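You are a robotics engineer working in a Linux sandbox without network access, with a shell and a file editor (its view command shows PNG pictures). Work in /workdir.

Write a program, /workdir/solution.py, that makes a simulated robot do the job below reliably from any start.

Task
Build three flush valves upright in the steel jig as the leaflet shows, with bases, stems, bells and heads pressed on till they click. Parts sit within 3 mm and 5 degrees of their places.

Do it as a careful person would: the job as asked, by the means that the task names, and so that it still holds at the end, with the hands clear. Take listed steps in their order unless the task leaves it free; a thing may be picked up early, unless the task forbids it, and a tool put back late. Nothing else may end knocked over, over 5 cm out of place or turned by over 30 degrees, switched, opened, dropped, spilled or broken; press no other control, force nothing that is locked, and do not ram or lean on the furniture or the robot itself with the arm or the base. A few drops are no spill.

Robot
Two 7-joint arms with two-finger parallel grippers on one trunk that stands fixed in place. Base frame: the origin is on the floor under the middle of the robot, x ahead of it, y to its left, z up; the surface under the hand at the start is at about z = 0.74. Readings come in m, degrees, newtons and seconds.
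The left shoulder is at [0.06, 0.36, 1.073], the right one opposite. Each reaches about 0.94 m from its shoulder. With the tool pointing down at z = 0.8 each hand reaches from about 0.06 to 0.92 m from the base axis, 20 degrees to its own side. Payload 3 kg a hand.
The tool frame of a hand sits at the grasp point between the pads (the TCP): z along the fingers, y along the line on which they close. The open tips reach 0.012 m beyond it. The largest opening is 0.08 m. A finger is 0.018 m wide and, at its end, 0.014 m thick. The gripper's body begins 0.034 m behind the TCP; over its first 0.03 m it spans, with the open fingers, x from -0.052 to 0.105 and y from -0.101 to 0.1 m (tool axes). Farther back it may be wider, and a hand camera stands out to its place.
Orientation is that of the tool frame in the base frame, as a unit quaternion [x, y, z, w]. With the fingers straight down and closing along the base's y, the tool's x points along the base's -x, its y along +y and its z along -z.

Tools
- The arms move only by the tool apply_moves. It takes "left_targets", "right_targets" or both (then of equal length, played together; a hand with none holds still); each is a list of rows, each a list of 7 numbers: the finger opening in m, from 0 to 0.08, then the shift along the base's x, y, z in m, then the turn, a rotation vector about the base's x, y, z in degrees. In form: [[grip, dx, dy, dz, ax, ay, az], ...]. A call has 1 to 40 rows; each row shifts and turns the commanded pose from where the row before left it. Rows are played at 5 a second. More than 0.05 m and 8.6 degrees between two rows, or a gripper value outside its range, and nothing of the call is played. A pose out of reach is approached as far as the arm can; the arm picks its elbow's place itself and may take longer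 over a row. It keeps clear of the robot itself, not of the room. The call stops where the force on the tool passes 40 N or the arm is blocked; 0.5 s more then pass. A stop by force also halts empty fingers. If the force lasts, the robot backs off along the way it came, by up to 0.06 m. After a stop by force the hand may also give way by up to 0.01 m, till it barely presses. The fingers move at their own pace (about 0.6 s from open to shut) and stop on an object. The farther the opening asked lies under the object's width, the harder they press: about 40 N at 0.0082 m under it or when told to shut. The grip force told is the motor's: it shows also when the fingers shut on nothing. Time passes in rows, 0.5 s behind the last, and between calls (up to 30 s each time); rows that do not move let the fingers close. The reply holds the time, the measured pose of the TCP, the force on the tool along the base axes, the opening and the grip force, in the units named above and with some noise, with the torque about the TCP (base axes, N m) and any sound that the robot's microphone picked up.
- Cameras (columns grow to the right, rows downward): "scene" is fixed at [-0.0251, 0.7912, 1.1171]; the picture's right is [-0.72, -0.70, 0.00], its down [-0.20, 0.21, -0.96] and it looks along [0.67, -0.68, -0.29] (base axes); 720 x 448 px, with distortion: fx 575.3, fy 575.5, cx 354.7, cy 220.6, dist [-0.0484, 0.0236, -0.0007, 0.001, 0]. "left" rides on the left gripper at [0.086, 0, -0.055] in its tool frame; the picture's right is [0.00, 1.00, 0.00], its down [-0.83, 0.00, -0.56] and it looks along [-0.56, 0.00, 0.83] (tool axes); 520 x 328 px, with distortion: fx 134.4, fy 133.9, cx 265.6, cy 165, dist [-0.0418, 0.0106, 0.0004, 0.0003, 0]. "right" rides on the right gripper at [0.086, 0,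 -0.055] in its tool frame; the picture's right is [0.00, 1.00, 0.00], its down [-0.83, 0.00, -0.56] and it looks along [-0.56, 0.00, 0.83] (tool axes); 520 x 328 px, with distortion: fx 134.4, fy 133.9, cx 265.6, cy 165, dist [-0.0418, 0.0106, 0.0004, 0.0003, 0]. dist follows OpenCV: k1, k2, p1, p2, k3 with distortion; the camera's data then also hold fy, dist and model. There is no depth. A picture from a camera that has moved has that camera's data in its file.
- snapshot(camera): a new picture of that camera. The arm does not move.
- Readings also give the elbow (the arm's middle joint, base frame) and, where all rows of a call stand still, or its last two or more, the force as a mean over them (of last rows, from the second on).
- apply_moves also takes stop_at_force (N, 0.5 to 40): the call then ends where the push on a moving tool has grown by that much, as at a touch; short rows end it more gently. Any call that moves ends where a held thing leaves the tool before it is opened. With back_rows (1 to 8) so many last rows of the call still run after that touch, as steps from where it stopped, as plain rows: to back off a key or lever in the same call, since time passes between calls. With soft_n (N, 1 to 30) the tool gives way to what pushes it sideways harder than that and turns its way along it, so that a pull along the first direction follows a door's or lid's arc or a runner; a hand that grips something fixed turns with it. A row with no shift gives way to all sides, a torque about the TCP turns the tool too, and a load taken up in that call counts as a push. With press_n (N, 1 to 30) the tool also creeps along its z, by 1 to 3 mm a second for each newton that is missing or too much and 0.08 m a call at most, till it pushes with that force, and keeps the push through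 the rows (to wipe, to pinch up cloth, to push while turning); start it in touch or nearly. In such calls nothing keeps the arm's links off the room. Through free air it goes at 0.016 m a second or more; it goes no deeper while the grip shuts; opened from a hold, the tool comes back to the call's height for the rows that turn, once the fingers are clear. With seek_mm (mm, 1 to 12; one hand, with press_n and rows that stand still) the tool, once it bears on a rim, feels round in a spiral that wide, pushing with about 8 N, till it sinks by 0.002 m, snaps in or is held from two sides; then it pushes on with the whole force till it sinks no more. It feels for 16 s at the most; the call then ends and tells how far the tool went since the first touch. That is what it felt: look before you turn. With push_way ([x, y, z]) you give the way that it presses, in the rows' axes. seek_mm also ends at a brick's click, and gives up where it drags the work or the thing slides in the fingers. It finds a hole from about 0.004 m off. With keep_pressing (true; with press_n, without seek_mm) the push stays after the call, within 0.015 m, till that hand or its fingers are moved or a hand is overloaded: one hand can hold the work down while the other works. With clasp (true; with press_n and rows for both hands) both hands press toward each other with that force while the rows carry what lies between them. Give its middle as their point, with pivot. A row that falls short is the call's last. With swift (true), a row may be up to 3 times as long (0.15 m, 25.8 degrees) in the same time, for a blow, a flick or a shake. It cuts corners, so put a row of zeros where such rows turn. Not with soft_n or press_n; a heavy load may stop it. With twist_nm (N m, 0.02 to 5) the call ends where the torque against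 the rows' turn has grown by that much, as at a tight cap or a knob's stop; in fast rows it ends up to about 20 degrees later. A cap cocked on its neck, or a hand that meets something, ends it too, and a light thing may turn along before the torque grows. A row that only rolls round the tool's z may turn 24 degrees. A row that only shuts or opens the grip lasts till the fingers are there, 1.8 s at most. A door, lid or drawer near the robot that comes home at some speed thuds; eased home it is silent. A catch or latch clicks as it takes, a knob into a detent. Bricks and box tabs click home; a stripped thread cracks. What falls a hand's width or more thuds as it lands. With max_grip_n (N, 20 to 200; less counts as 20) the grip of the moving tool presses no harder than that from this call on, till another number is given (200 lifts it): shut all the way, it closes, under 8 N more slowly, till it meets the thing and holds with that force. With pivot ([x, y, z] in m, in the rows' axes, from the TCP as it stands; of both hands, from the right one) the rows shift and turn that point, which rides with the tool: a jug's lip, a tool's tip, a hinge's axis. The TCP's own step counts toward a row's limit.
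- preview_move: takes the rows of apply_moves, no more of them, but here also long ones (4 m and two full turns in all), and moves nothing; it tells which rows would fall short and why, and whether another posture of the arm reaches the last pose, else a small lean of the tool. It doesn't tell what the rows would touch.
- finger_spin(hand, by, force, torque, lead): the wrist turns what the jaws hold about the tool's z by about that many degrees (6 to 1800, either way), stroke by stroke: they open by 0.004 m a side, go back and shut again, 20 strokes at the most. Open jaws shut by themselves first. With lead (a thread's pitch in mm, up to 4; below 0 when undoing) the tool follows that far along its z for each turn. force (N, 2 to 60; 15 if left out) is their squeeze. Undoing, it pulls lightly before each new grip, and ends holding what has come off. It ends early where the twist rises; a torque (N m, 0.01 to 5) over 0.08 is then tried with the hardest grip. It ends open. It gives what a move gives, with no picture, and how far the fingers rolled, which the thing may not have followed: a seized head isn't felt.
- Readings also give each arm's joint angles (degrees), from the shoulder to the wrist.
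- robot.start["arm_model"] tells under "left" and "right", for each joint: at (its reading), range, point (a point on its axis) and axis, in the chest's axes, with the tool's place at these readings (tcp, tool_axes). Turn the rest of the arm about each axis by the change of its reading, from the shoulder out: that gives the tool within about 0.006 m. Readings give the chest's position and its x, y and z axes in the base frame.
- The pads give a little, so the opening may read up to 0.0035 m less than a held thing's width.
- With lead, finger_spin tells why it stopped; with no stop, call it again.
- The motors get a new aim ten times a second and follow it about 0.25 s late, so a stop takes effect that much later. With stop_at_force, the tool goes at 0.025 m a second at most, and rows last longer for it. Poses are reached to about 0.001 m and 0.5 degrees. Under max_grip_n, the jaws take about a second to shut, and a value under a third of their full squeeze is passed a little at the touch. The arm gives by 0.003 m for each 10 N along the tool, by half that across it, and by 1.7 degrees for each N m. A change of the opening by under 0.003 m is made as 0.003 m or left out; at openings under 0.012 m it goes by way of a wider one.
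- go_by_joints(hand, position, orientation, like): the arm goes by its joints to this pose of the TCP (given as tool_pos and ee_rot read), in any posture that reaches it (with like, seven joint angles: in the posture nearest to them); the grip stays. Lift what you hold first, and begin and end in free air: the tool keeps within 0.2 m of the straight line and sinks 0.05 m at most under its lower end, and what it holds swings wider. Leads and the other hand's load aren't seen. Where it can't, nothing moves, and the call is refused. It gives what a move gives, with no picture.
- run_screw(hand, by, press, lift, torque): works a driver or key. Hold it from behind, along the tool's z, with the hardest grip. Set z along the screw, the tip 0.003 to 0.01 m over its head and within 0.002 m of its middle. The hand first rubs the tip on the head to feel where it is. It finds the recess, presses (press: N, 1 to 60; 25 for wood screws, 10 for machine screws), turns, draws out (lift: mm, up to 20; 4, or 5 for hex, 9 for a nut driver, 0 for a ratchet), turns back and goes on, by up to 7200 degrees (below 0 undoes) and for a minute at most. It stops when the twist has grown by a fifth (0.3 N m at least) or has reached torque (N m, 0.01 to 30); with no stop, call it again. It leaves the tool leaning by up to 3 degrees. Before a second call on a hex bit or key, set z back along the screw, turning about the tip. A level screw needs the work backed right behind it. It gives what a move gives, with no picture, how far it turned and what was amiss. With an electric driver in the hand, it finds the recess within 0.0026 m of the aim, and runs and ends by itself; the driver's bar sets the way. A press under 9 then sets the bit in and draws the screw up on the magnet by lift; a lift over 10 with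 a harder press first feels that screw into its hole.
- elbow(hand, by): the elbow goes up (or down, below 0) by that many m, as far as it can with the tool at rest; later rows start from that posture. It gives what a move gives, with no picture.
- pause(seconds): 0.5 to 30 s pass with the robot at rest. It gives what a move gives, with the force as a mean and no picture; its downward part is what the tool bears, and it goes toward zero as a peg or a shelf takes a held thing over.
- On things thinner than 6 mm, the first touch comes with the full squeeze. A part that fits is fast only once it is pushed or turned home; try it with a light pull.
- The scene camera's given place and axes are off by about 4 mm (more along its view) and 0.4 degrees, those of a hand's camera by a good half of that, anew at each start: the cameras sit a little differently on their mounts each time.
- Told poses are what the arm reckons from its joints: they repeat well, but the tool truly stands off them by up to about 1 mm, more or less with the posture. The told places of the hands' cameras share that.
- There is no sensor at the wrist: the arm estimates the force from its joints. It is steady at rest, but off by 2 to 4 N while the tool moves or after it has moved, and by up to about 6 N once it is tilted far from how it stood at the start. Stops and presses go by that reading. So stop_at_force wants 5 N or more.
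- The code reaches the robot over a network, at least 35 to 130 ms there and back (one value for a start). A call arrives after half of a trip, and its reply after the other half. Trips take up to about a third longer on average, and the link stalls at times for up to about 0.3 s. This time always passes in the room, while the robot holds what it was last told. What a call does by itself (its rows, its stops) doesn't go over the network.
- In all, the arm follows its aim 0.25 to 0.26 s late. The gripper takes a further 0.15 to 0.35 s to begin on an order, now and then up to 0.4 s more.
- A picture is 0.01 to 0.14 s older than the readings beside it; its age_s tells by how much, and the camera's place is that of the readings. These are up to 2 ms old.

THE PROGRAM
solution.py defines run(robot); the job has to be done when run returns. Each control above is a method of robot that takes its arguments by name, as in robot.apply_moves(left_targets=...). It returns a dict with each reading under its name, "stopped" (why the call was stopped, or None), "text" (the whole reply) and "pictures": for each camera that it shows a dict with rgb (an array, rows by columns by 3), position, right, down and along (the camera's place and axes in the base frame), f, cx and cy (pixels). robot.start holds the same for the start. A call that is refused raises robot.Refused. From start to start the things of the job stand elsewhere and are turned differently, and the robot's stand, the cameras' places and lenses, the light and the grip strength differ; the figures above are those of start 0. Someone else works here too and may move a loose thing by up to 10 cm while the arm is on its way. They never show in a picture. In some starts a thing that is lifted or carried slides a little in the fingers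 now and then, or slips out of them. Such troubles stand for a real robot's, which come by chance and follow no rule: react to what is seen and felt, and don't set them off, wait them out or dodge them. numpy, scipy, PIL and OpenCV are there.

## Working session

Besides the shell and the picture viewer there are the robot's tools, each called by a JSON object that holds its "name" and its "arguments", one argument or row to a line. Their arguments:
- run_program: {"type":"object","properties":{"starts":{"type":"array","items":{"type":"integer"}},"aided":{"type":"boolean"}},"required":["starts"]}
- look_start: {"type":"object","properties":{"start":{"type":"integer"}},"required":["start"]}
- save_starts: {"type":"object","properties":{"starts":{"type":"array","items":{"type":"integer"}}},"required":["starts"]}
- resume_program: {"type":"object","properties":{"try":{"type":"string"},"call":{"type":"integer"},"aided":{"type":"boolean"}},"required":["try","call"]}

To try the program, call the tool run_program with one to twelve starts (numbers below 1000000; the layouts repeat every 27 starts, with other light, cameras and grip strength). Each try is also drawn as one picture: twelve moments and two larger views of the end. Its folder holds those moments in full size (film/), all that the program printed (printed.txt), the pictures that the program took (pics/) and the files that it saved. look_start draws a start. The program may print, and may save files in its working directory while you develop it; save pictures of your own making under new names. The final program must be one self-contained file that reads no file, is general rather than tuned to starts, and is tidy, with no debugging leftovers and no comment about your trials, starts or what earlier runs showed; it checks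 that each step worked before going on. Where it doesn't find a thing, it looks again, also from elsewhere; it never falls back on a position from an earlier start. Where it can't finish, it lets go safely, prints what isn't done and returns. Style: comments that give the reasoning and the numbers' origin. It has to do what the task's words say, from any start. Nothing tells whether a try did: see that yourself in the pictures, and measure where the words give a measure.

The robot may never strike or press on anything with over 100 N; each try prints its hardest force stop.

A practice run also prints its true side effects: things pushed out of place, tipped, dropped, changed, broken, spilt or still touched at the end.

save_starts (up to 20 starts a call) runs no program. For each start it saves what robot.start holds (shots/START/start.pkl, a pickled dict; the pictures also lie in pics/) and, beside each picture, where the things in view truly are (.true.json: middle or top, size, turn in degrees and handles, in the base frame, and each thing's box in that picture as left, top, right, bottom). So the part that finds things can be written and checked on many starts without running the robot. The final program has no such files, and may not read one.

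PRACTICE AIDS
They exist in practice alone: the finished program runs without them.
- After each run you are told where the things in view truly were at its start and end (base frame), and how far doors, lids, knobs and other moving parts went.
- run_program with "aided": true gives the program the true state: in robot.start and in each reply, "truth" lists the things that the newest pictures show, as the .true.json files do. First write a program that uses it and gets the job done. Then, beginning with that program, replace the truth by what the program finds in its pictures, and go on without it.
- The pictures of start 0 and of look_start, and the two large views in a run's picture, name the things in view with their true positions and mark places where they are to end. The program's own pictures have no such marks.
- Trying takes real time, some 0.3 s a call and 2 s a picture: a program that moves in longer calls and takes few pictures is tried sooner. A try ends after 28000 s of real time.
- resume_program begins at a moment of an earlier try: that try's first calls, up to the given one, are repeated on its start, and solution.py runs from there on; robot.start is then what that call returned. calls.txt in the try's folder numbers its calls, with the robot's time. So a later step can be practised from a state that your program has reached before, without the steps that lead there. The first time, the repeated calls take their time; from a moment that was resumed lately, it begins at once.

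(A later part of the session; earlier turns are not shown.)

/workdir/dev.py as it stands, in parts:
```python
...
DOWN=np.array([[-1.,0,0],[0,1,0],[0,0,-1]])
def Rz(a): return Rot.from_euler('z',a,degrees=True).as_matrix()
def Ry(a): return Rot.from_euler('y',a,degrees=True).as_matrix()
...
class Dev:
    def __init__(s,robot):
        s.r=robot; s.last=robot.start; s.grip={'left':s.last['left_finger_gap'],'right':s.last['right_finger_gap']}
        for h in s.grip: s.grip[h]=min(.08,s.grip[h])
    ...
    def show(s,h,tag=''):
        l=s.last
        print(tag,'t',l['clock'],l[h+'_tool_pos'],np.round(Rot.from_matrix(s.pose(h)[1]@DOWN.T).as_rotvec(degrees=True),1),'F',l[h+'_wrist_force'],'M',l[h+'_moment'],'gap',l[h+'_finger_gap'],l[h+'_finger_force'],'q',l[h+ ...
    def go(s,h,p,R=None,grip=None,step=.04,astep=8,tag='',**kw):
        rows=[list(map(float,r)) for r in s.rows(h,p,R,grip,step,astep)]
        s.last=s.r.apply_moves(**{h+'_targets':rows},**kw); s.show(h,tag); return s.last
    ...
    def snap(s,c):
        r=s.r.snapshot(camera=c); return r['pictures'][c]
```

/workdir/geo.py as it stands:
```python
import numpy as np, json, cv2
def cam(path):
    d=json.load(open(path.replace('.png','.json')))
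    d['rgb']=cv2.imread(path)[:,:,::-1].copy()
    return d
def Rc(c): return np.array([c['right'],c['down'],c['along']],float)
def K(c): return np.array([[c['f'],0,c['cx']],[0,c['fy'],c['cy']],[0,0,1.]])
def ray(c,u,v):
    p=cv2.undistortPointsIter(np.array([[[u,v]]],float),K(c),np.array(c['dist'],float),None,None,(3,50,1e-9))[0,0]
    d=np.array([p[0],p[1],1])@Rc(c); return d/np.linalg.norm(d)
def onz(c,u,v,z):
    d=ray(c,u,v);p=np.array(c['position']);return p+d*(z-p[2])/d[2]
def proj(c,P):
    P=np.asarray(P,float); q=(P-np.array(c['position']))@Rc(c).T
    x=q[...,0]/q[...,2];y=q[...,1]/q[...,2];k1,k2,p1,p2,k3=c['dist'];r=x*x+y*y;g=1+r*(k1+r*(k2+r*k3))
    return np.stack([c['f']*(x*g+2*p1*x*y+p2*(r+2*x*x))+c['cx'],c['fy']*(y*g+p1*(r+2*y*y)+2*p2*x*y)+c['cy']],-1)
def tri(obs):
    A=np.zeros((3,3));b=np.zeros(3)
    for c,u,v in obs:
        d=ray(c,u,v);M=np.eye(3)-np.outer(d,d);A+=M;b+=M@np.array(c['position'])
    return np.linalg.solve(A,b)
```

```bash
cd /workdir; ls runs/004_start0 runs/004_start0/pics; head -c 2500 runs/004_start0/printed.txt; cat runs/004_start0/calls.txt | head
```

```text
runs/004_start0:
calls.txt
film
film.png
pics
printed.txt
solution.py

runs/004_start0/pics:
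000_left.json
000_left.png
000_right.json
000_right.png
000_scene.json
000_scene.png
004_left.json
004_left.png
007_left.json
007_left.png
009_left.json
009_left.png
011_left.json
011_left.png
013_left.json
013_left.png
016_left.json
016_left.png
018_left.json
018_left.png
020_left.json
020_left.png
022_left.json
022_left.png
024_left.json
024_left.png
027_left.json
027_left.png
029_left.json
029_left.png
/workdir/runs/004_start0 ['Refused', 'start']
 t 1.0 [0.5501, 0.1199, 1.1001] [0.  0.1 0.2] F [-0.4, 0.9, 1.5] M [0.15, -0.08, -0.07] gap 0.08 0.0 q [19.2, -1.5, 6.8, 115.9, 0.2, 65.6, 26.2] None ["left joints allow a turn about the tool's z of: [230.0, -90.0]"]
0.6209735870361328 ['stopped', 'text', 'clock', 'left_tool_pos', 'left_ee_rot', 'left_wrist_force', 'left_moment', 'left_finger_gap', 'left_finger_force', 'left_joint angles', 'left_elbow', 'right_tool_pos', 'right_ee_rot', 'right_wrist_force', 'right_moment', 'right_finger_gap', 'right_finger_force', 'right_joint angles', 'right_elbow', "left joints allow a turn about the tool's z of", 'chest position', 'chest axes', 'pictures'] []
clock: 1.0
left_tool_pos: [0.5501, 0.1199, 1.1001]
left_ee_rot: [-0.002, 1.0, 0.0, -0.001]
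left_wrist_force: [-0.4, 0.9, 1.5]
left_moment: [0.15, -0.08, -0.07]
left_finger_gap: 0.08
left_finger_force: 0.0
left_joint angles: [19.2, -1.5, 6.8, 115.9, 0.2, 65.6, 26.2]
left_elbow: [0.1269, 0.3259, 1.3907]
right_tool_pos: [0.4766, -0.3229, 1.045]
right_ee_rot: [0.0, 1.0, 0.001, 0.001]
right_wrist_force: [-0.6, 0.5, 0.0]
right_moment: [-0.06, 0.01, -0.16]
right_finger_gap: 0.08
right_finger_force: 0.1
right_joint angles: [0.1, -20.8, 4.8, 144.7, 2.1, 56.0, 3.4]
right_elbow: [0.0251, -0.353, 1.3979]
left joints allow a turn about the tool's z of: [230.0, -90.0]
chest position: [-0.0, 0.0, 1.0731]
chest axes: [[1.0, 0.0, 0.0], [0.0, 1.0, -0.0001], [0.0, 0.0001, 1.0]]
 t 2.9 [0.65, 0.1192, 1.0799] [  0.  -50.2  -0.2] F [-0.4, 0.8, 0.7] M [0.04, -0.03, -0.38] gap 0.08 0.1 q [14.7, 3.8, 4.9, 124.1, -77.4, 15.4, 89.3] None ["left joints allow a turn about the tool's z of: [290.0, -30.0]"]
 t 4.8 [0.86, 0.1512, 1.028] [ -0.1 -49.9  -0.2] F [0.5, -0.3, -0.6] M [0.19, -0.04, -0.22] gap 0.08 0.1 q [6.3, 38.9, 7.8, 84.0, -59.8, 14.5, 63.1] None ["left joints allow a turn about the tool's z of: [270.0, -130.0]"]
0.43163514137268066
 t 6.0 [0.8598, 0.0503, 1.0282] [  0.2 -49.9   0.5] F [-0.8, 1.2, 1.0] M [0.05, -0.07, -0.35] gap 0.08 0.1 q [15.5, 45.0, 7.9, 73.0, -58.0, 23.7, 65.5] None ["left joints allow a turn about the tool's z of: [280.0, -110.0]"]
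0.5505530834197998
 t 7.4 [0.86, -0.0513, 1.0283] [  0.1 -49.9   0.1] F [-0.1, -0.1, -0.4] M [0.17, -0.05, -0.15] gap 0.08 0.0 q [24.1, 57.1, 9.4, 52.2, -53.7, 34.8, 61.7] None ["left joints allow a turn about the tool's z of: [270.0, -60.0]"]
0.3750569820404053
 t 8.7 [0.8596, -0.094, 1.0277] [ -0.1 -50.1  -0.2] F [1.0, 0.0, -0.7] M [0.281 1.0 s apply_moves
2 2.9 s apply_moves
3 4.8 s apply_moves
4 4.9 s snapshot
5 6.0 s apply_moves
6 6.1 s snapshot
7 7.4 s apply_moves
8 7.5 s snapshot
9 8.7 s apply_moves
10 8.8 s snapshot
```

```bash
cd /workdir; cat > rect.py <<'E'
from geo import *
import glob
bot=np.array([.755,0,.745]); up=np.array([.454,0,.891])
S=3600.
ys=np.arange(.23,-.22,-1/S); ss=np.arange(.31,-.01,-1/S)
P=bot+ss[:,None,None]*up+ys[None,:,None]*np.array([0,1,0])
best=np.zeros(P.shape[:2]); out=np.zeros(P.shape[:2]+(3,),np.uint8)
for f in sorted(glob.glob('runs/004_start0/pics/0*_left.png'))[1:]:
    c=cam(f); uv=proj(c,P).astype(np.float32)
    im=cv2.remap(c['rgb'],uv[...,0],uv[...,1],cv2.INTER_LANCZOS4)
    dep=(P-np.array(c['position']))@np.array(c['along'])
    ok=(dep>0.02)&(uv[...,0]>2)&(uv[...,0]<517)&(uv[...,1]>2)&(uv[...,1]<200)
    w=ok/(np.linalg.norm(P-np.array(c['position']),axis=-1)*np.abs(dep)+1e-9)
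    m=w>best; out[m]=im[m]; best[m]=w[m]
cv2.imwrite('v/leaf.png',out[:,:,::-1])
E
python3 rect.py
```

```text
(no output)
```

View /workdir/v/leaf.png

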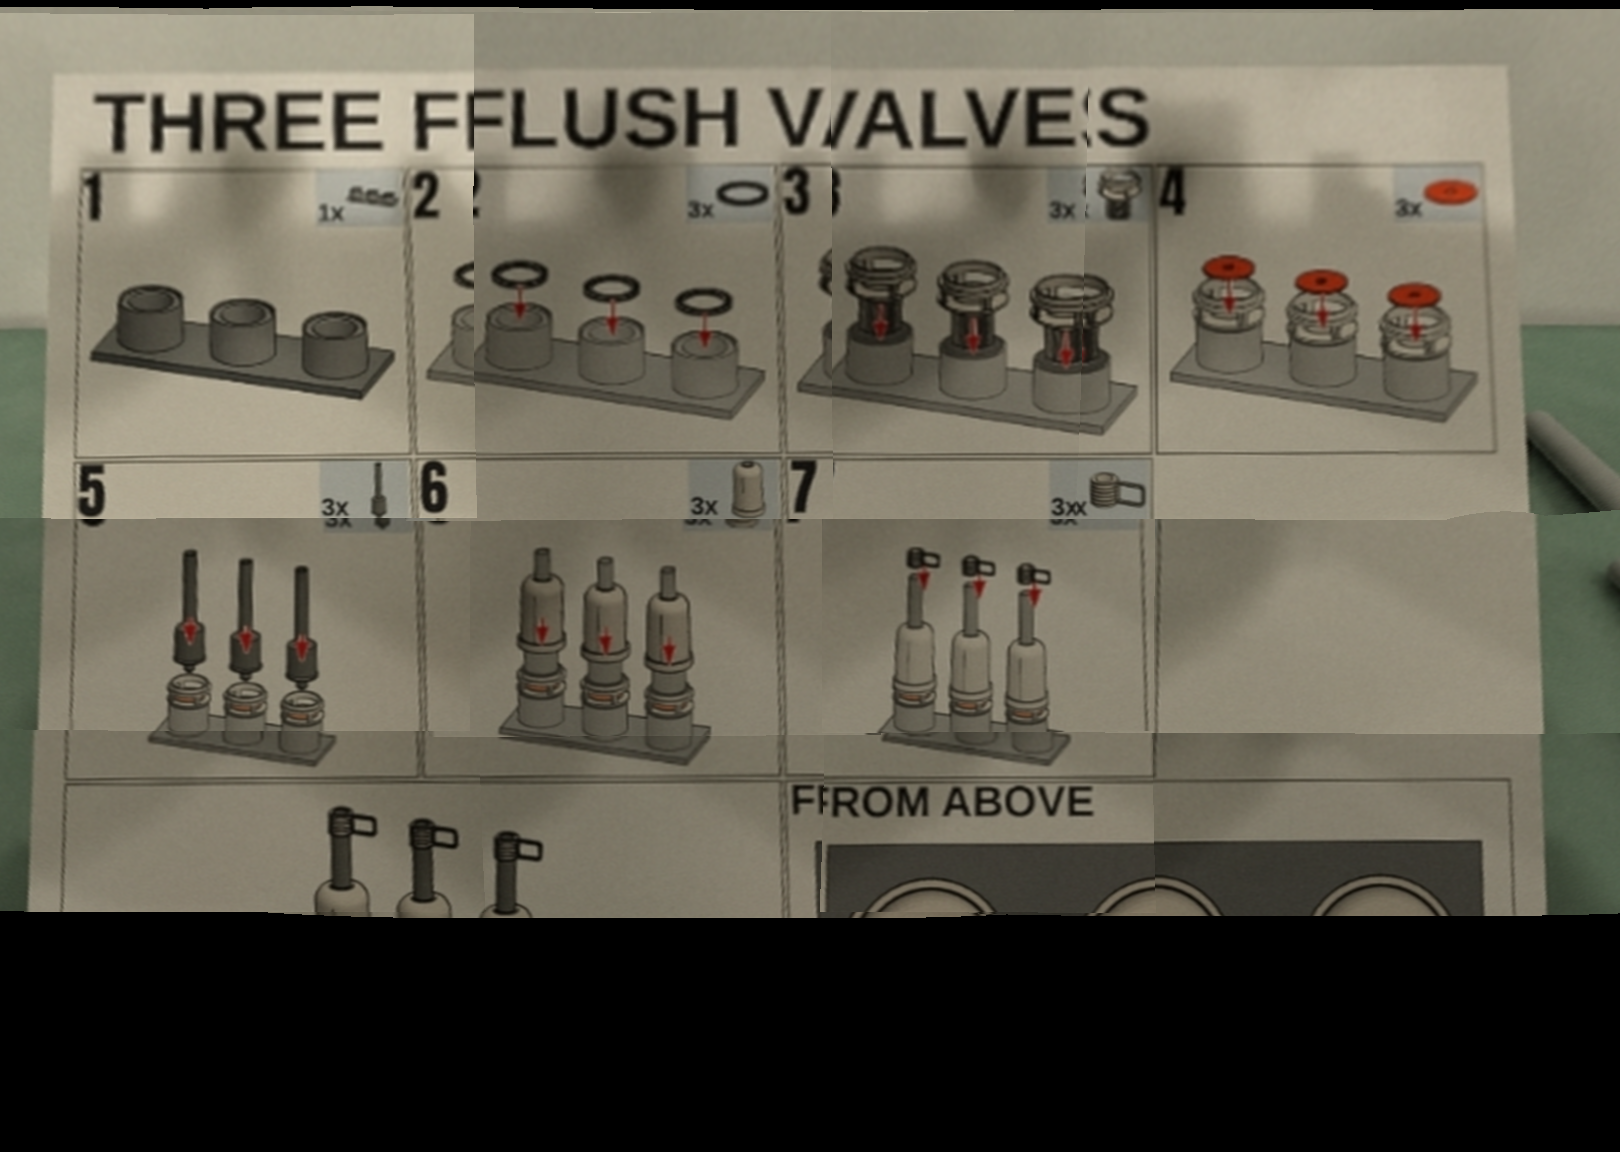

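```bash
cd /workdir; sed -i "s/print(tag,'t'/if s.verbose: print(tag,'t'/; s/s.r=robot;/s.r=robot; s.verbose=True;/; s/'clock','chest'))/'clock','chest','left joints','right joints'))/" dev.py; cat > solution.py <<'E'
import sys,time,os
sys.path.insert(0,'/workdir')
from dev import *
CAM=np.array([.086,0,-.055])
def run(robot):
    d=Dev(robot); d.verbose=False
    R=Ry(-25)@DOWN
    d.go('left',[.70,.12,1.0],R)
    for y in (.10,-.03,-.10,-.15):
        d.go('left',[.765,y,.84],R); d.snap('left')
    d.go('left',[.70,-.05,.98],R)
    def camat(h,c,R):
        d.go(h,np.array(c)-R@CAM,R); d.snap(h)
    # jig from above and oblique
    camat('left',[.60,-.03,.89],DOWN)
    camat('left',[.54,-.03,.88],DOWN)
    d.go('left',[.55,-.03,.9],DOWN)
    R=Ry(-30)@DOWN
    camat('left',[.42,0,.86],R)
    camat('left',[.42,0,.80],R)
    d.go('left',[.55,0,.95],DOWN)
    d.go('left',[.70,.33,.95],DOWN)
    camat('left',[.66,.33,.92],DOWN)
    camat('left',[.60,.33,.92],DOWN)
    camat('left',[.55,.33,.92],DOWN)
    camat('left',[.46,.33,.85],DOWN)
    camat('left',[.40,.33,.85],DOWN)
    d.go('left',[.5,.33,.95],DOWN)
    d.go('left',[.62,.60,.95],DOWN)
    R=Rz(-90)@Ry(-30)@DOWN
    for x in (.675,.569,.467):
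        camat('left',[x,.58,.80 if x>.6 else .785],R)
    d.go('left',[.5,.5,1.0],R)
    # right
    camat('right',[.40,-.127,1.0],DOWN)
    camat('right',[.40,-.127,.86],DOWN)
    camat('right',[.45,-.127,.86],DOWN)
    d.go('right',[.45,-.2,.95],DOWN)
    camat('right',[.35,-.266,.87],DOWN)
    d.go('right',[.45,-.3,1.05],DOWN)
    camat('right',[.5,-.33,.98],DOWN)
    camat('right',[.55,-.45,.95],DOWN)
    camat('right',[.72,-.40,.95],DOWN)
    camat('right',[.78,-.385,.90],DOWN)
E
```

```text
(no output)
```

{"name": "run_program", "arguments": {
  "starts": [0]
}}

```text
start 0: the program ran to its end; ended at 52 s after 58 calls; force stops 0; side effects: none; picture: runs/005_start0/film.png
truly, at the start (base frame, m): outlet washer middle [0.467, 0.427, 0.759], turned -90.0 degrees; disc seal middle [0.569, 0.427, 0.76], turned -90.0 degrees; outlet washer middle [0.467, 0.33, 0.759], turned -90.0 degrees; disc seal middle [0.569, 0.33, 0.76], turned -90.0 degrees; outlet washer middle [0.467, 0.233, 0.759], turned -90.0 degrees; disc seal middle [0.569, 0.233, 0.76], turned -90.0 degrees; outlet base middle [0.675, 0.427, 0.787], turned -90.0 degrees; overflow stem middle [0.689, -0.223, 0.866], turned -90.0 degrees; valve bell middle [0.576, -0.225, 0.805], turned -89.0 degrees; lifting head middle [0.44, -0.127, 0.754], turned 3.0 degrees; outlet base middle [0.675, 0.33, 0.787], turned -65.0 degrees; overflow stem middle [0.715, -0.295, 0.768], turned 34.0 degrees; valve bell middle [0.578, -0.322, 0.805], turned -49.0 degrees; lifting head middle [0.396, -0.266, 0.758], turned 148.0 degrees; outlet base middle [0.675, 0.233, 0.787], turned -40.0 degrees; overflow stem middle [0.888, -0.385, 0.763], turned -92.0 degrees
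truly, at the end (base frame, m): outlet washer middle [0.467, 0.427, 0.759], turned -90.0 degrees; disc seal middle [0.569, 0.427, 0.76], turned -90.0 degrees; outlet washer middle [0.467, 0.33, 0.759], turned -90.0 degrees; disc seal middle [0.569, 0.33, 0.76], turned -90.0 degrees; outlet washer middle [0.467, 0.233, 0.759], turned -90.0 degrees; disc seal middle [0.569, 0.233, 0.76], turned -90.0 degrees; outlet base middle [0.675, 0.427, 0.787], turned -90.0 degrees; overflow stem middle [0.689, -0.223, 0.866], turned -90.0 degrees; valve bell middle [0.586, -0.221, 0.805], turned -94.0 degrees; lifting head middle [0.44, -0.127, 0.754], turned 3.0 degrees; outlet base middle [0.675, 0.33, 0.787], turned -65.0 degrees; overflow stem middle [0.717, -0.295, 0.768], turned 33.0 degrees; valve bell middle [0.578, -0.322, 0.805], turned -49.0 degrees; lifting head middle [0.397, -0.266, 0.758], turned 148.0 degrees; outlet base middle [0.675, 0.233, 0.787], turned -40.0 degrees; overflow stem middle [0.887, -0.388, 0.764], turned -93.0 degrees
```

```bash
cd /workdir; cat > mont.py <<'E'
import sys,glob,cv2,numpy as np,os
def mont(files,out,crop=(130,0,400,230),k=2.,cols=3,rot=True):
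    ims=[]
    for f in files:
        im=cv2.imread(f)
        if crop: im=im[crop[1]:crop[3],crop[0]:crop[2]]
        if rot: im=im[::-1,::-1]
        im=cv2.resize(im,None,fx=k,fy=k,interpolation=cv2.INTER_CUBIC)
        cv2.putText(im,os.path.basename(f)[:-4],(3,14),0,.5,(0,255,255),1); ims.append(im)
    while len(ims)%cols: ims.append(ims[0]*0)
    cv2.imwrite(out,np.vstack([np.hstack(ims[i:i+cols]) for i in range(0,len(ims),cols)]))
E
python3 -c "
from mont import *
fs=sorted(glob.glob('runs/005_start0/pics/*.png'))[3:]
print([os.path.basename(f) for f in fs])
mont([fs[i] for i in (0,2,4,5,6,7)],'v/a.png')
mont(fs[8:16]+fs[16:17],'v/b.png',k=1.8)
"
```

```text
['003_left.png', '005_left.png', '008_left.png', '010_left.png', '014_left.png', '016_left.png', '019_left.png', '022_left.png', '027_left.png', '029_left.png', '031_left.png', '033_left.png', '035_left.png', '041_left.png', '043_left.png', '045_left.png', '049_right.png', '051_right.png', '053_right.png', '057_right.png', '060_right.png', '062_right.png', '065_right.png', '067_right.png']
```

View /workdir/v/a.png

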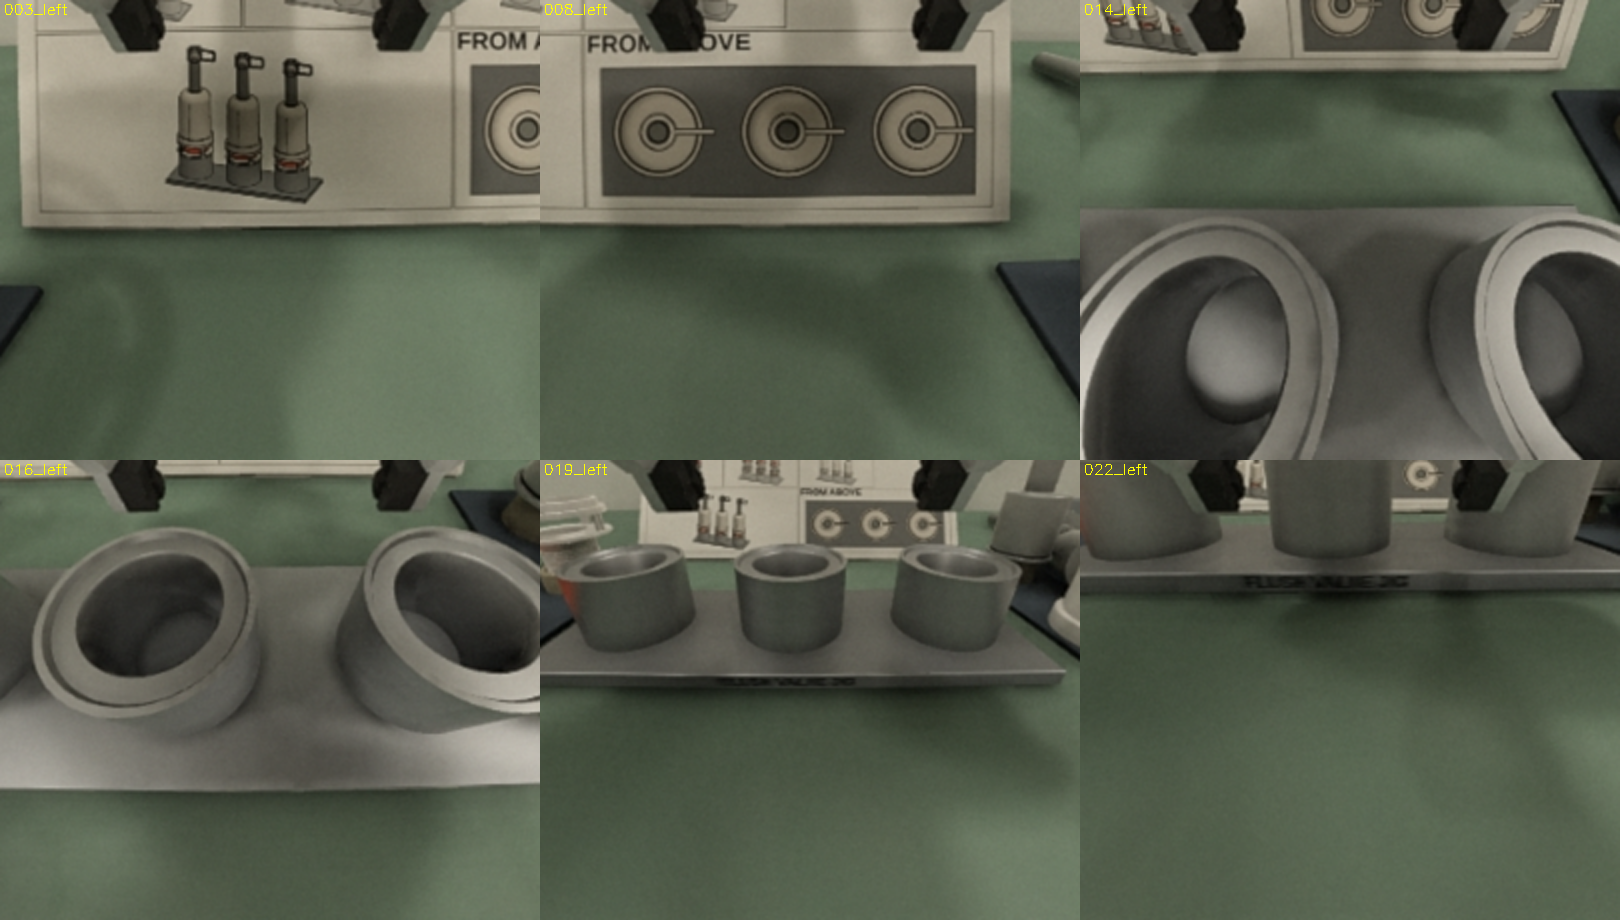

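View /workdir/v/b.png

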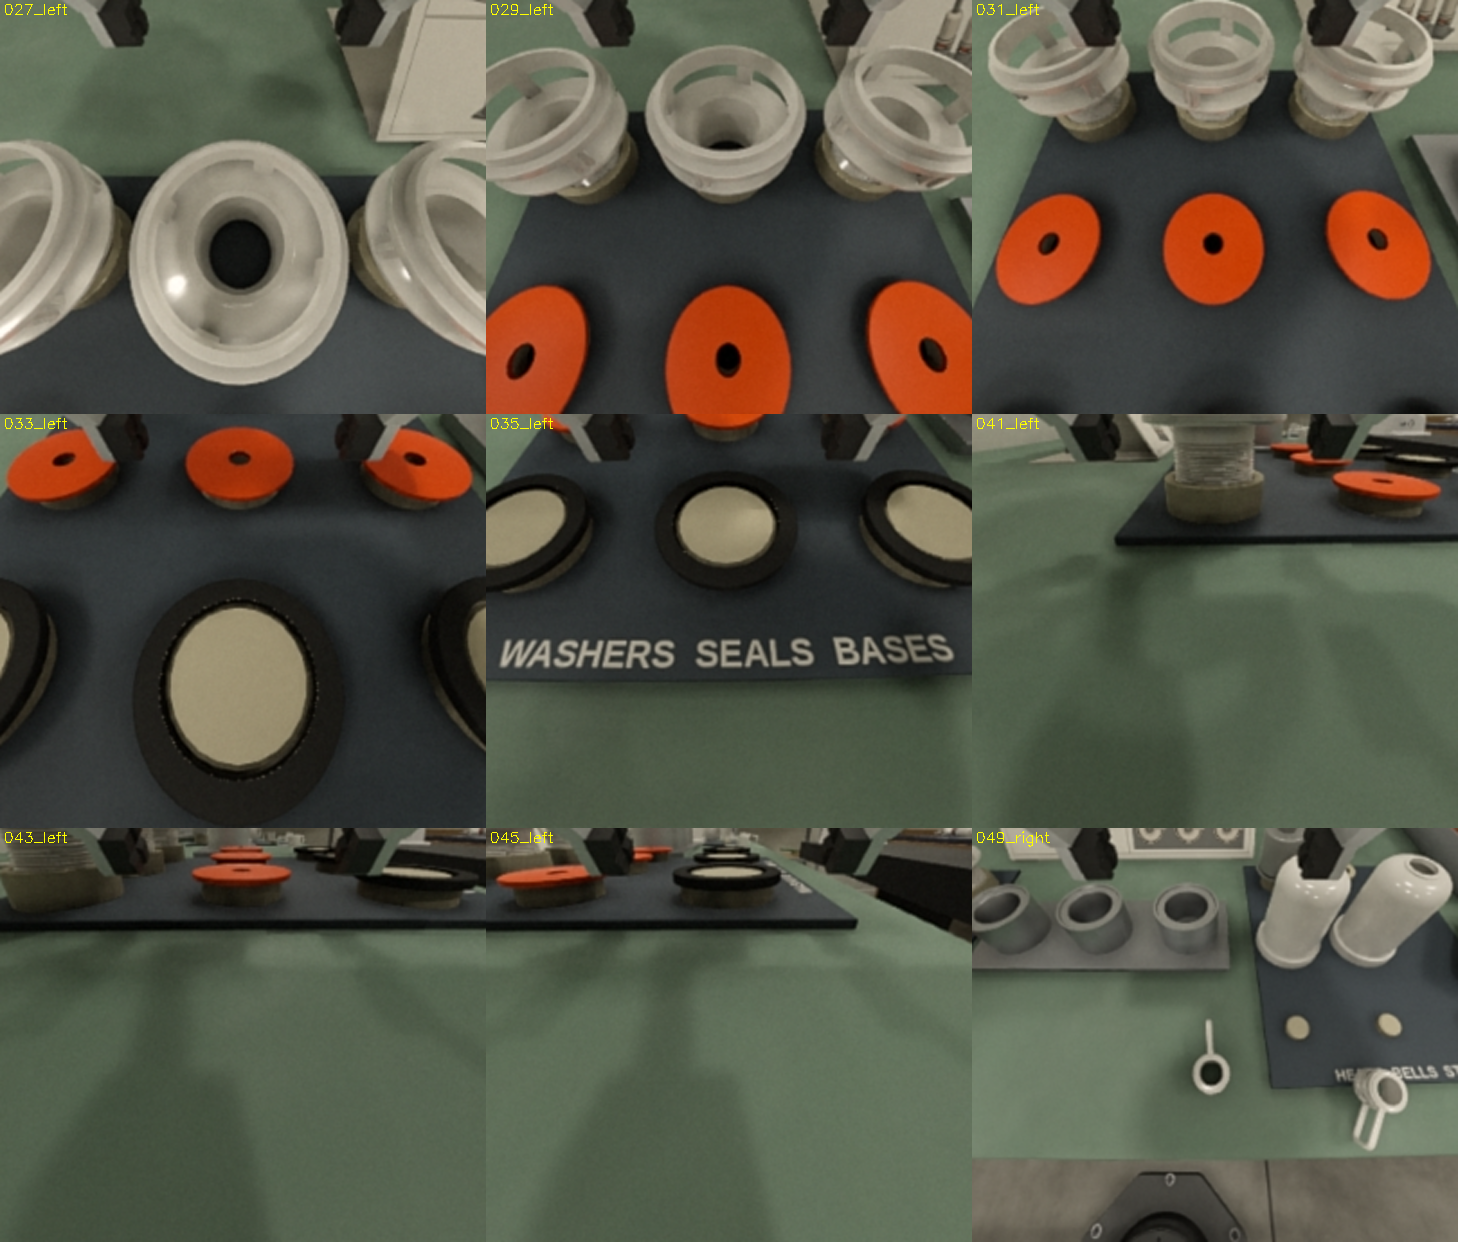

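```bash
cd /workdir; python3 -c "
from mont import *
fs=sorted(glob.glob('runs/005_start0/pics/*_right.png'))[2:]
mont(fs[:2]+fs[3:],'v/b.png',k=1.8,crop=(110,0,410,240))
"
```

```text
(no output)
```

View /workdir/v/b.png

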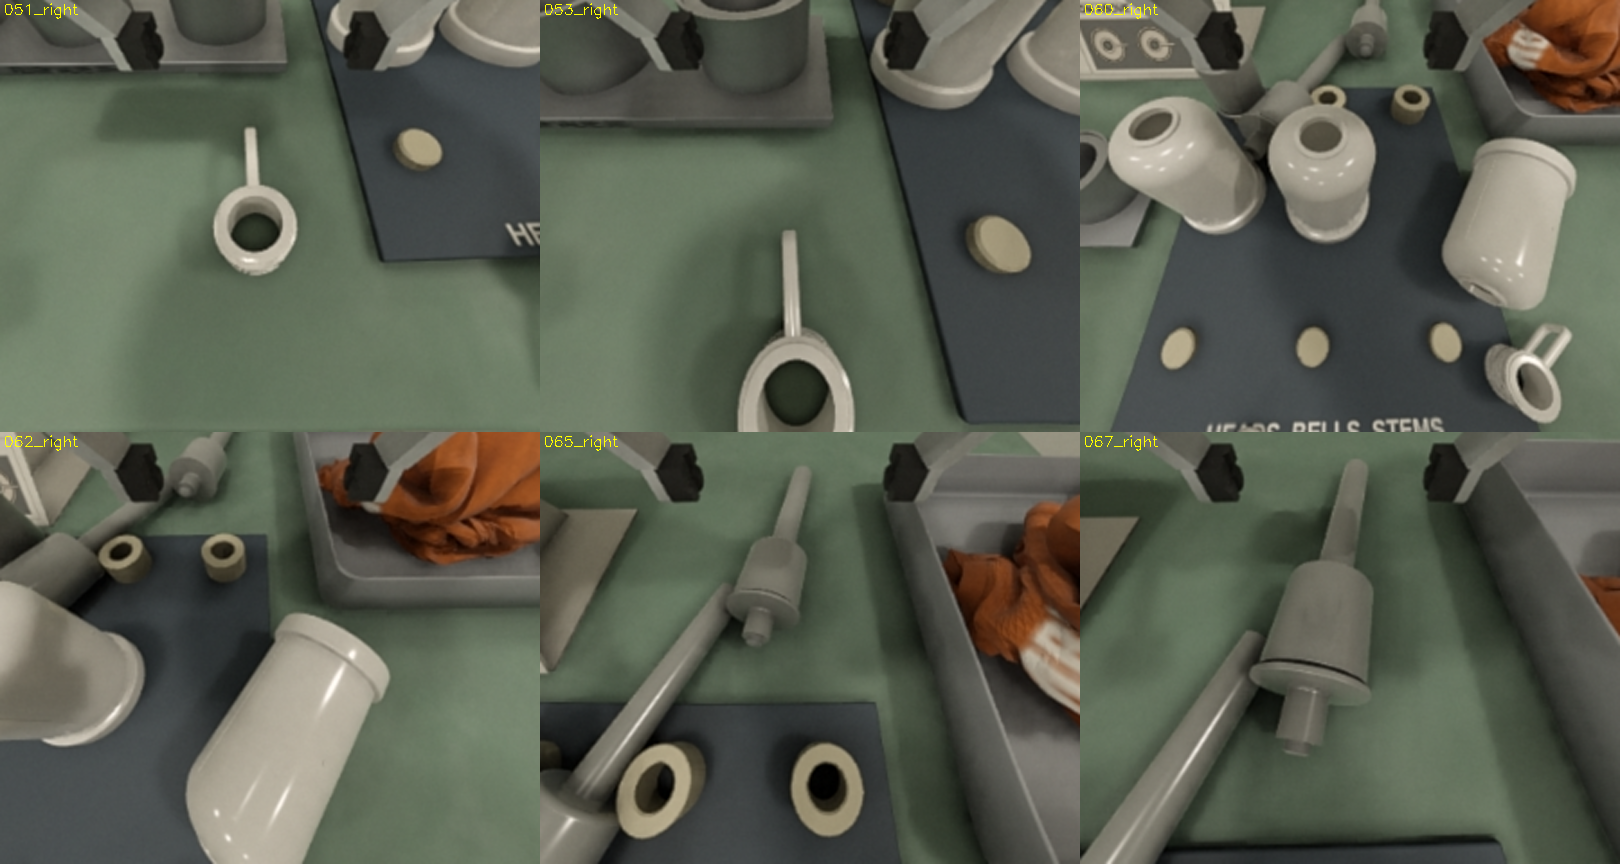

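```bash
cd /workdir
cat > vis0.py <<'E'
from geo import *
import glob
from scipy.spatial.transform import Rotation as Rot
def load(fs):
    V=[]
    for f in fs:
        c=cam(f); c['img']=cv2.GaussianBlur(c['rgb'].astype(np.float32),(0,0),.5); c['p0']=np.array(c['position']); c['R0']=Rc(c); c['name']=f; V.append(c)
    return V
def setcorr(V,x):
    for c in V:
        c['position']=c['p0']+x[:3]@c['R0']; R=Rot.from_rotvec(x[3:]).as_matrix().T@c['R0']
        c['right'],c['down'],c['along']=R
def basis(a):
    u=np.cross(a,[1,0,0] if abs(a[0])<.9 else [0,1,0]);u/=np.linalg.norm(u);return u,np.cross(a,u)
def circle(p,a,r,h,n=72):
    u,v=basis(a);t=np.arange(n)*2*np.pi/n
    e=np.outer(np.cos(t),u)+np.outer(np.sin(t),v)
    return p+h*a+r*e,np.cross(a,e),e
def okpix(c,X,uv):
    dep=(X-c['position'])@np.array(c['along'])
    return (dep>.02)&(uv[...,0]>6)&(uv[...,0]<513)&(uv[...,1]>6)&(uv[...,1]<198)
def measure(c,X,T,w):
    uv=proj(c,X);t=proj(c,X+1e-5*T)-uv;t/=np.linalg.norm(t,axis=1)[:,None];n=np.stack([-t[:,1],t[:,0]],1)
    s=np.arange(-w,w+.01,.25);S=(uv[:,None]+s[None,:,None]*n[:,None]).astype(np.float32)
    I=cv2.remap(c['img'],S[...,0],S[...,1],cv2.INTER_CUBIC)
    G=np.linalg.norm(I[:,4:]-I[:,:-4],axis=2); k=np.clip(G.argmax(1),1,G.shape[1]-2);i=np.arange(len(k))
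    a,b,d=G[i,k-1],G[i,k],G[i,k+1]
    ok=(b>=a)&(b>=d)&(b>3)&okpix(c,X,uv)
    r=s[k+2]+.25*.5*(a-d)/np.minimum(a-2*b+d,-1e-6)
    g=np.stack([((proj(c,X+1e-5*e)-uv)*n).sum(1)/1e-5 for e in np.eye(3)],1)
    return r,g,ok,b
def rhmap(V,p,a,rs,hs,n=48):
    out=np.zeros((len(hs),len(rs)));cnt=np.zeros_like(out)+1e-9
    _,T,e=circle(p,a,1,0,n)
    X=p+hs[:,None,None,None]*a+rs[None,:,None,None]*e
    for c in V:
        uv=proj(c,X);t=proj(c,X+1e-5*T)-uv;t/=np.linalg.norm(t,axis=-1)[...,None]+1e-12;nn=np.stack([-t[...,1],t[...,0]],-1)*.5
        sm=lambda S:cv2.remap(c['img'],S[...,0].reshape(-1,n).astype(np.float32),S[...,1].reshape(-1,n).astype(np.float32),cv2.INTER_CUBIC).reshape(len(hs),len(rs),n,3)
        G=np.sqrt(np.linalg.norm(sm(uv+nn)-sm(uv-nn),axis=-1));ok=okpix(c,X,uv)
        out+=(G*ok).sum(-1);cnt+=ok.sum(-1)
    return out/cnt
def showmap(m,rs,hs,k=3):
    m=(m-np.percentile(m,10))/(m.max()-np.percentile(m,10));im=cv2.applyColorMap((np.clip(m,0,1)*255).astype(np.uint8),cv2.COLORMAP_INFERNO)
    im=cv2.resize(im[::-1],None,fx=k,fy=k,interpolation=cv2.INTER_LINEAR)
    for i,h in enumerate(hs[::-1]):
        if abs(h*100-round(h*100))<1e-4: cv2.putText(im,'%d'%round(h*1000),(0,i*k+5),0,.4,(255,255,255))
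    for i,r in enumerate(rs):
        if abs(r*100-round(r*100))<1e-4: cv2.putText(im,'|%d'%round(r*1000),(i*k,im.shape[0]-3),0,.4,(255,255,255))
    return im
def peaks(m,rs,hs,n=10):
    from scipy.ndimage import maximum_filter
    I=np.argwhere((m==maximum_filter(m,7)));I=I[np.argsort(-m[tuple(I.T)])][:n]
    return [(round(rs[j]*1e3,2),round(hs[i]*1e3,2),round(m[i,j],2)) for i,j in I]
E
cat > m1.py <<'E'
from vis0 import *
V=load(sorted(glob.glob('runs/005_start0/pics/*_left.png')))
Z=np.array([0,0,1.])
for c in V: print(c['name'][-12:],c['position'])
# seals: top circle r,h free, xy fixed by truth
x=np.zeros(6);r=.029;h=.7613
for it in range(12):
    setcorr(V,x);A=[];B=[]
    for c in V:
        for y in (.233,.33,.427):
            p=np.array([.569,y,0])
            if np.linalg.norm(c['position']-p-[0,0,.76])>.25 or c['position'][2]<.83: continue
            X,T,e=circle(p,Z,r,h)
            vis=((c['position']-X)*e).sum(1)<0
            res,g,ok,b=measure(c,X,T,5 if it<4 else 2);ok&=vis
            J=np.hstack([-g@Rc(c).T,-np.cross(X-c['position'],g)@Rc(c).T,(g*e).sum(1)[:,None],g[:,2:]])
            A.append(J[ok]);B.append(res[ok])
    A=np.vstack(A);B=np.hstack(B);w=1/(1+(B/(2 if it<4 else .4))**2)
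    d=np.linalg.solve(A.T@(A*w[:,None])+np.diag([1e4]*3+[1e4]*3+[0,0]),A.T@(B*w));x+=d[:6];r+=d[6];h+=d[7]
print(x[:3]*1e3,np.degrees(x[3:]),r,h,np.median(abs(B)),len(B))
np.save('corr0_left.npy',x)
rs=np.arange(0,.045,.00025)+.00025;ims=[]
for p,hs in (([.569,.33],np.arange(.74,.84,.00025)),([.467,.33],np.arange(.74,.84,.00025)),([.675,.33],np.arange(.74,.84,.00025))):
    p=np.array(p+[0]);W=[c for c in V if np.linalg.norm(c['position']-p-[0,0,.78])<.27]
    m=np.vstack([rhmap(W,p,Z,rs,hh) for hh in np.array_split(hs,4)]);print(p,peaks(m,rs,hs));ims.append(showmap(m,rs,hs,2))
cv2.imwrite('v/a.png',np.hstack(ims))
E
python3 m1.py
```

```text
000_left.png [0.4413, 0.1651, 1.1209]
003_left.png [0.666, 0.1002, 0.8532]
005_left.png [0.665, -0.0295, 0.8526]
008_left.png [0.6644, -0.0994, 0.8533]
010_left.png [0.6646, -0.1469, 0.8531]
014_left.png [0.601, -0.0293, 0.8896]
016_left.png [0.5413, -0.0281, 0.8796]
019_left.png [0.4219, 0.0002, 0.8601]
022_left.png [0.4207, 0.0011, 0.7992]
027_left.png [0.661, 0.3302, 0.9206]
029_left.png [0.6009, 0.3313, 0.9182]
031_left.png [0.5506, 0.3304, 0.9208]
033_left.png [0.4616, 0.3302, 0.8495]
035_left.png [0.4012, 0.3304, 0.8512]
041_left.png [0.6756, 0.5792, 0.7999]
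043_left.png [0.5698, 0.5799, 0.7848]
045_left.png [0.4669, 0.5796, 0.785]
[-1.10325553  7.63414737 -9.7591037 ] [-0.35485112 -0.07290747  0.43837607] 0.029177653916976583 0.7757229043595979 0.17975711077451706 254
[0.569 0.33  0.   ] [(np.float64(6.0), np.float64(772.25), np.float64(8.5)), (np.float64(29.25), np.float64(774.0), np.float64(7.39)), (np.float64(26.5), np.float64(790.25), np.float64(4.76)), (np.float64(0.25), np.float64(813.5), np.float64(3.92)), (np.float64(0.25), np.float64(812.0), np.float64(3.91)), (np.float64(0.25), np.float64(797.0), np.float64(3.91)), (np.float64(2.0), np.float64(742.5), np.float64(3.82)), (np.float64(4.5), np.float64(747.0), np.float64(3.79)), (np.float64(2.5), np.float64(795.5), np.float64(3.74)), (np.float64(4.25), np.float64(744.25), np.float64(3.71))]
[0.467 0.33  0.   ] [(np.float64(20.75), np.float64(775.5), np.float64(8.15)), (np.float64(17.75), np.float64(788.75), np.float64(5.04)), (np.float64(17.5), np.float64(790.0), np.float64(5.01)), (np.float64(22.75), np.float64(778.75), np.float64(4.71)), (np.float64(2.0), np.float64(839.75), np.float64(4.62)), (np.float64(25.25), np.float64(759.75), np.float64(4.46)), (np.float64(26.5), np.float64(756.0), np.float64(4.37)), (np.float64(0.5), np.float64(797.0), np.float64(4.25)), (np.float64(15.75), np.float64(800.0), np.float64(4.03)), (np.float64(16.0), np.float64(798.75), np.float64(3.98))]
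[0.675 0.33  0.   ] [(np.float64(38.75), np.float64(836.0), np.float64(6.54)), (np.float64(37.75), np.float64(838.75), np.float64(6.35)), (np.float64(39.5), np.float64(813.5), np.float64(4.98)), (np.float64(18.75), np.float64(817.75), np.float64(4.61)), (np.float64(18.5), np.float64(768.5), np.float64(4.35)), (np.float64(18.5), np.float64(766.0), np.float64(4.3)), (np.float64(18.75), np.float64(763.5), np.float64(4.23)), (np.float64(18.25), np.float64(772.25), np.float64(4.23)), (np.float64(19.0), np.float64(762.0), np.float64(4.21)), (np.float64(17.75), np.float64(776.5), np.float64(4.2))]
```

View /workdir/v/a.png

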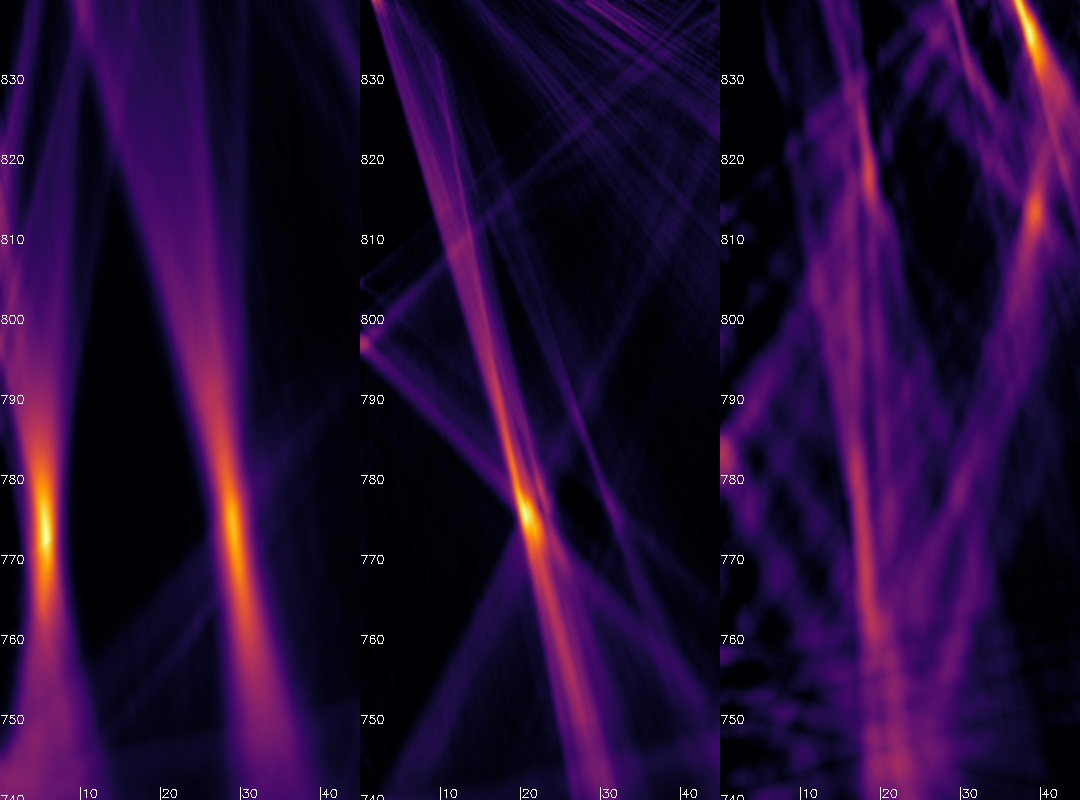

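```bash
cd /workdir; sed -i 's/\[1e4\]\*3+\[0,0\]/[1e4]*3+[0,1e14]/; s/h=.7613/h=.7615/; s/round(rs\[j\]/round(rs[j]/' m1.py; sed -i 's/return \[(round(rs\[j\]\*1e3,2),round(hs\[i\]\*1e3,2),round(m\[i,j\],2)) for i,j in I\]/return " ".join("(%.2f %.2f %.1f)"%(rs[j]*1e3,hs[i]*1e3,m[i,j]) for i,j in I)/' vis0.py; python3 m1.py | tail -4
cat >> vis0.py <<'E'
def plane(c,o,u,v,us,vs,k=4000,grid=.01):
    a=np.arange(us[0],us[1],1/k);b=np.arange(vs[1],vs[0],-1/k)
    P=np.array(o)+a[None,:,None]*np.array(u)+b[:,None,None]*np.array(v)
    uv=proj(c,P).astype(np.float32);im=cv2.remap(c['rgb'],uv[...,0],uv[...,1],cv2.INTER_CUBIC)[:,:,::-1].copy()
    for x in np.arange(np.ceil(us[0]/grid),us[1]/grid)*grid:
        for y in np.arange(np.ceil(vs[0]/grid),vs[1]/grid)*grid:
            cv2.circle(im,(int(round((x-us[0])*k)),int(round((vs[1]-y)*k))),1,(0,255,255),-1)
        cv2.putText(im,'%d'%round(x*1e3),(int((x-us[0])*k)-8,10),0,.33,(255,255,0))
    for y in np.arange(np.ceil(vs[0]/grid),vs[1]/grid)*grid: cv2.putText(im,'%d'%round(y*1e3),(0,int((vs[1]-y)*k)+4),0,.33,(255,255,0))
    return im
E
python3 -c "
from vis0 import *
V=load(sorted(glob.glob('runs/005_start0/pics/*_left.png')));setcorr(V,np.load('corr0_left.npy'))
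N={c['name'][-12:-9]:c for c in V}
ims=[plane(N[k],[0,0,.797],[0,-1,0],[1,0,0],(-.07,.13),(.55,.65)) for k in ('014','016','019')]
b=[plane(N['041'],[.675,.427,0],[-1,0,0],[0,0,1],(-.05,.05),(.74,.84)),plane(N['027'],[0,.33,.829],[0,-1,0],[1,0,0],(-.05,.05),(.625,.725)),plane(N['033'],[0,.33,.762],[0,-1,0],[1,0,0],(-.05,.05),(.417,.517))]
cv2.imwrite('v/a.png',np.vstack([np.hstack([i[:400],j[:400]]) for i,j in zip(ims,b)]))
"
```

```text
[-1.0827307  -0.39603802  1.95147798] [-0.38123494 -0.08984427  0.43693893] 0.02918655864627675 0.7615000000019878 0.16984621435403824 254
[0.569 0.33  0.   ] (6.00 759.00 8.5) (29.25 761.00 7.4) (26.75 777.25 4.7) (5.00 741.50 4.0) (0.25 783.75 3.9) (0.25 800.25 3.9) (0.25 798.75 3.9) (2.50 782.00 3.7) (1.75 789.75 3.7) (0.25 802.00 3.6)
[0.467 0.33  0.   ] (1.50 827.50 8.4) (20.75 762.50 8.1) (9.00 832.75 5.8) (17.75 775.50 5.1) (17.50 776.50 5.0) (22.25 834.00 5.0) (16.25 833.00 4.8) (22.75 765.50 4.7) (24.00 751.25 4.7) (25.25 746.50 4.4)
[0.675 0.33  0.   ] (38.75 822.75 6.6) (37.75 825.50 6.4) (39.50 800.50 5.0) (18.75 804.50 4.6) (32.25 834.50 4.6) (33.75 829.50 4.4) (33.25 836.00 4.4) (31.25 838.25 4.4) (18.50 755.25 4.3) (18.25 759.00 4.2)
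```

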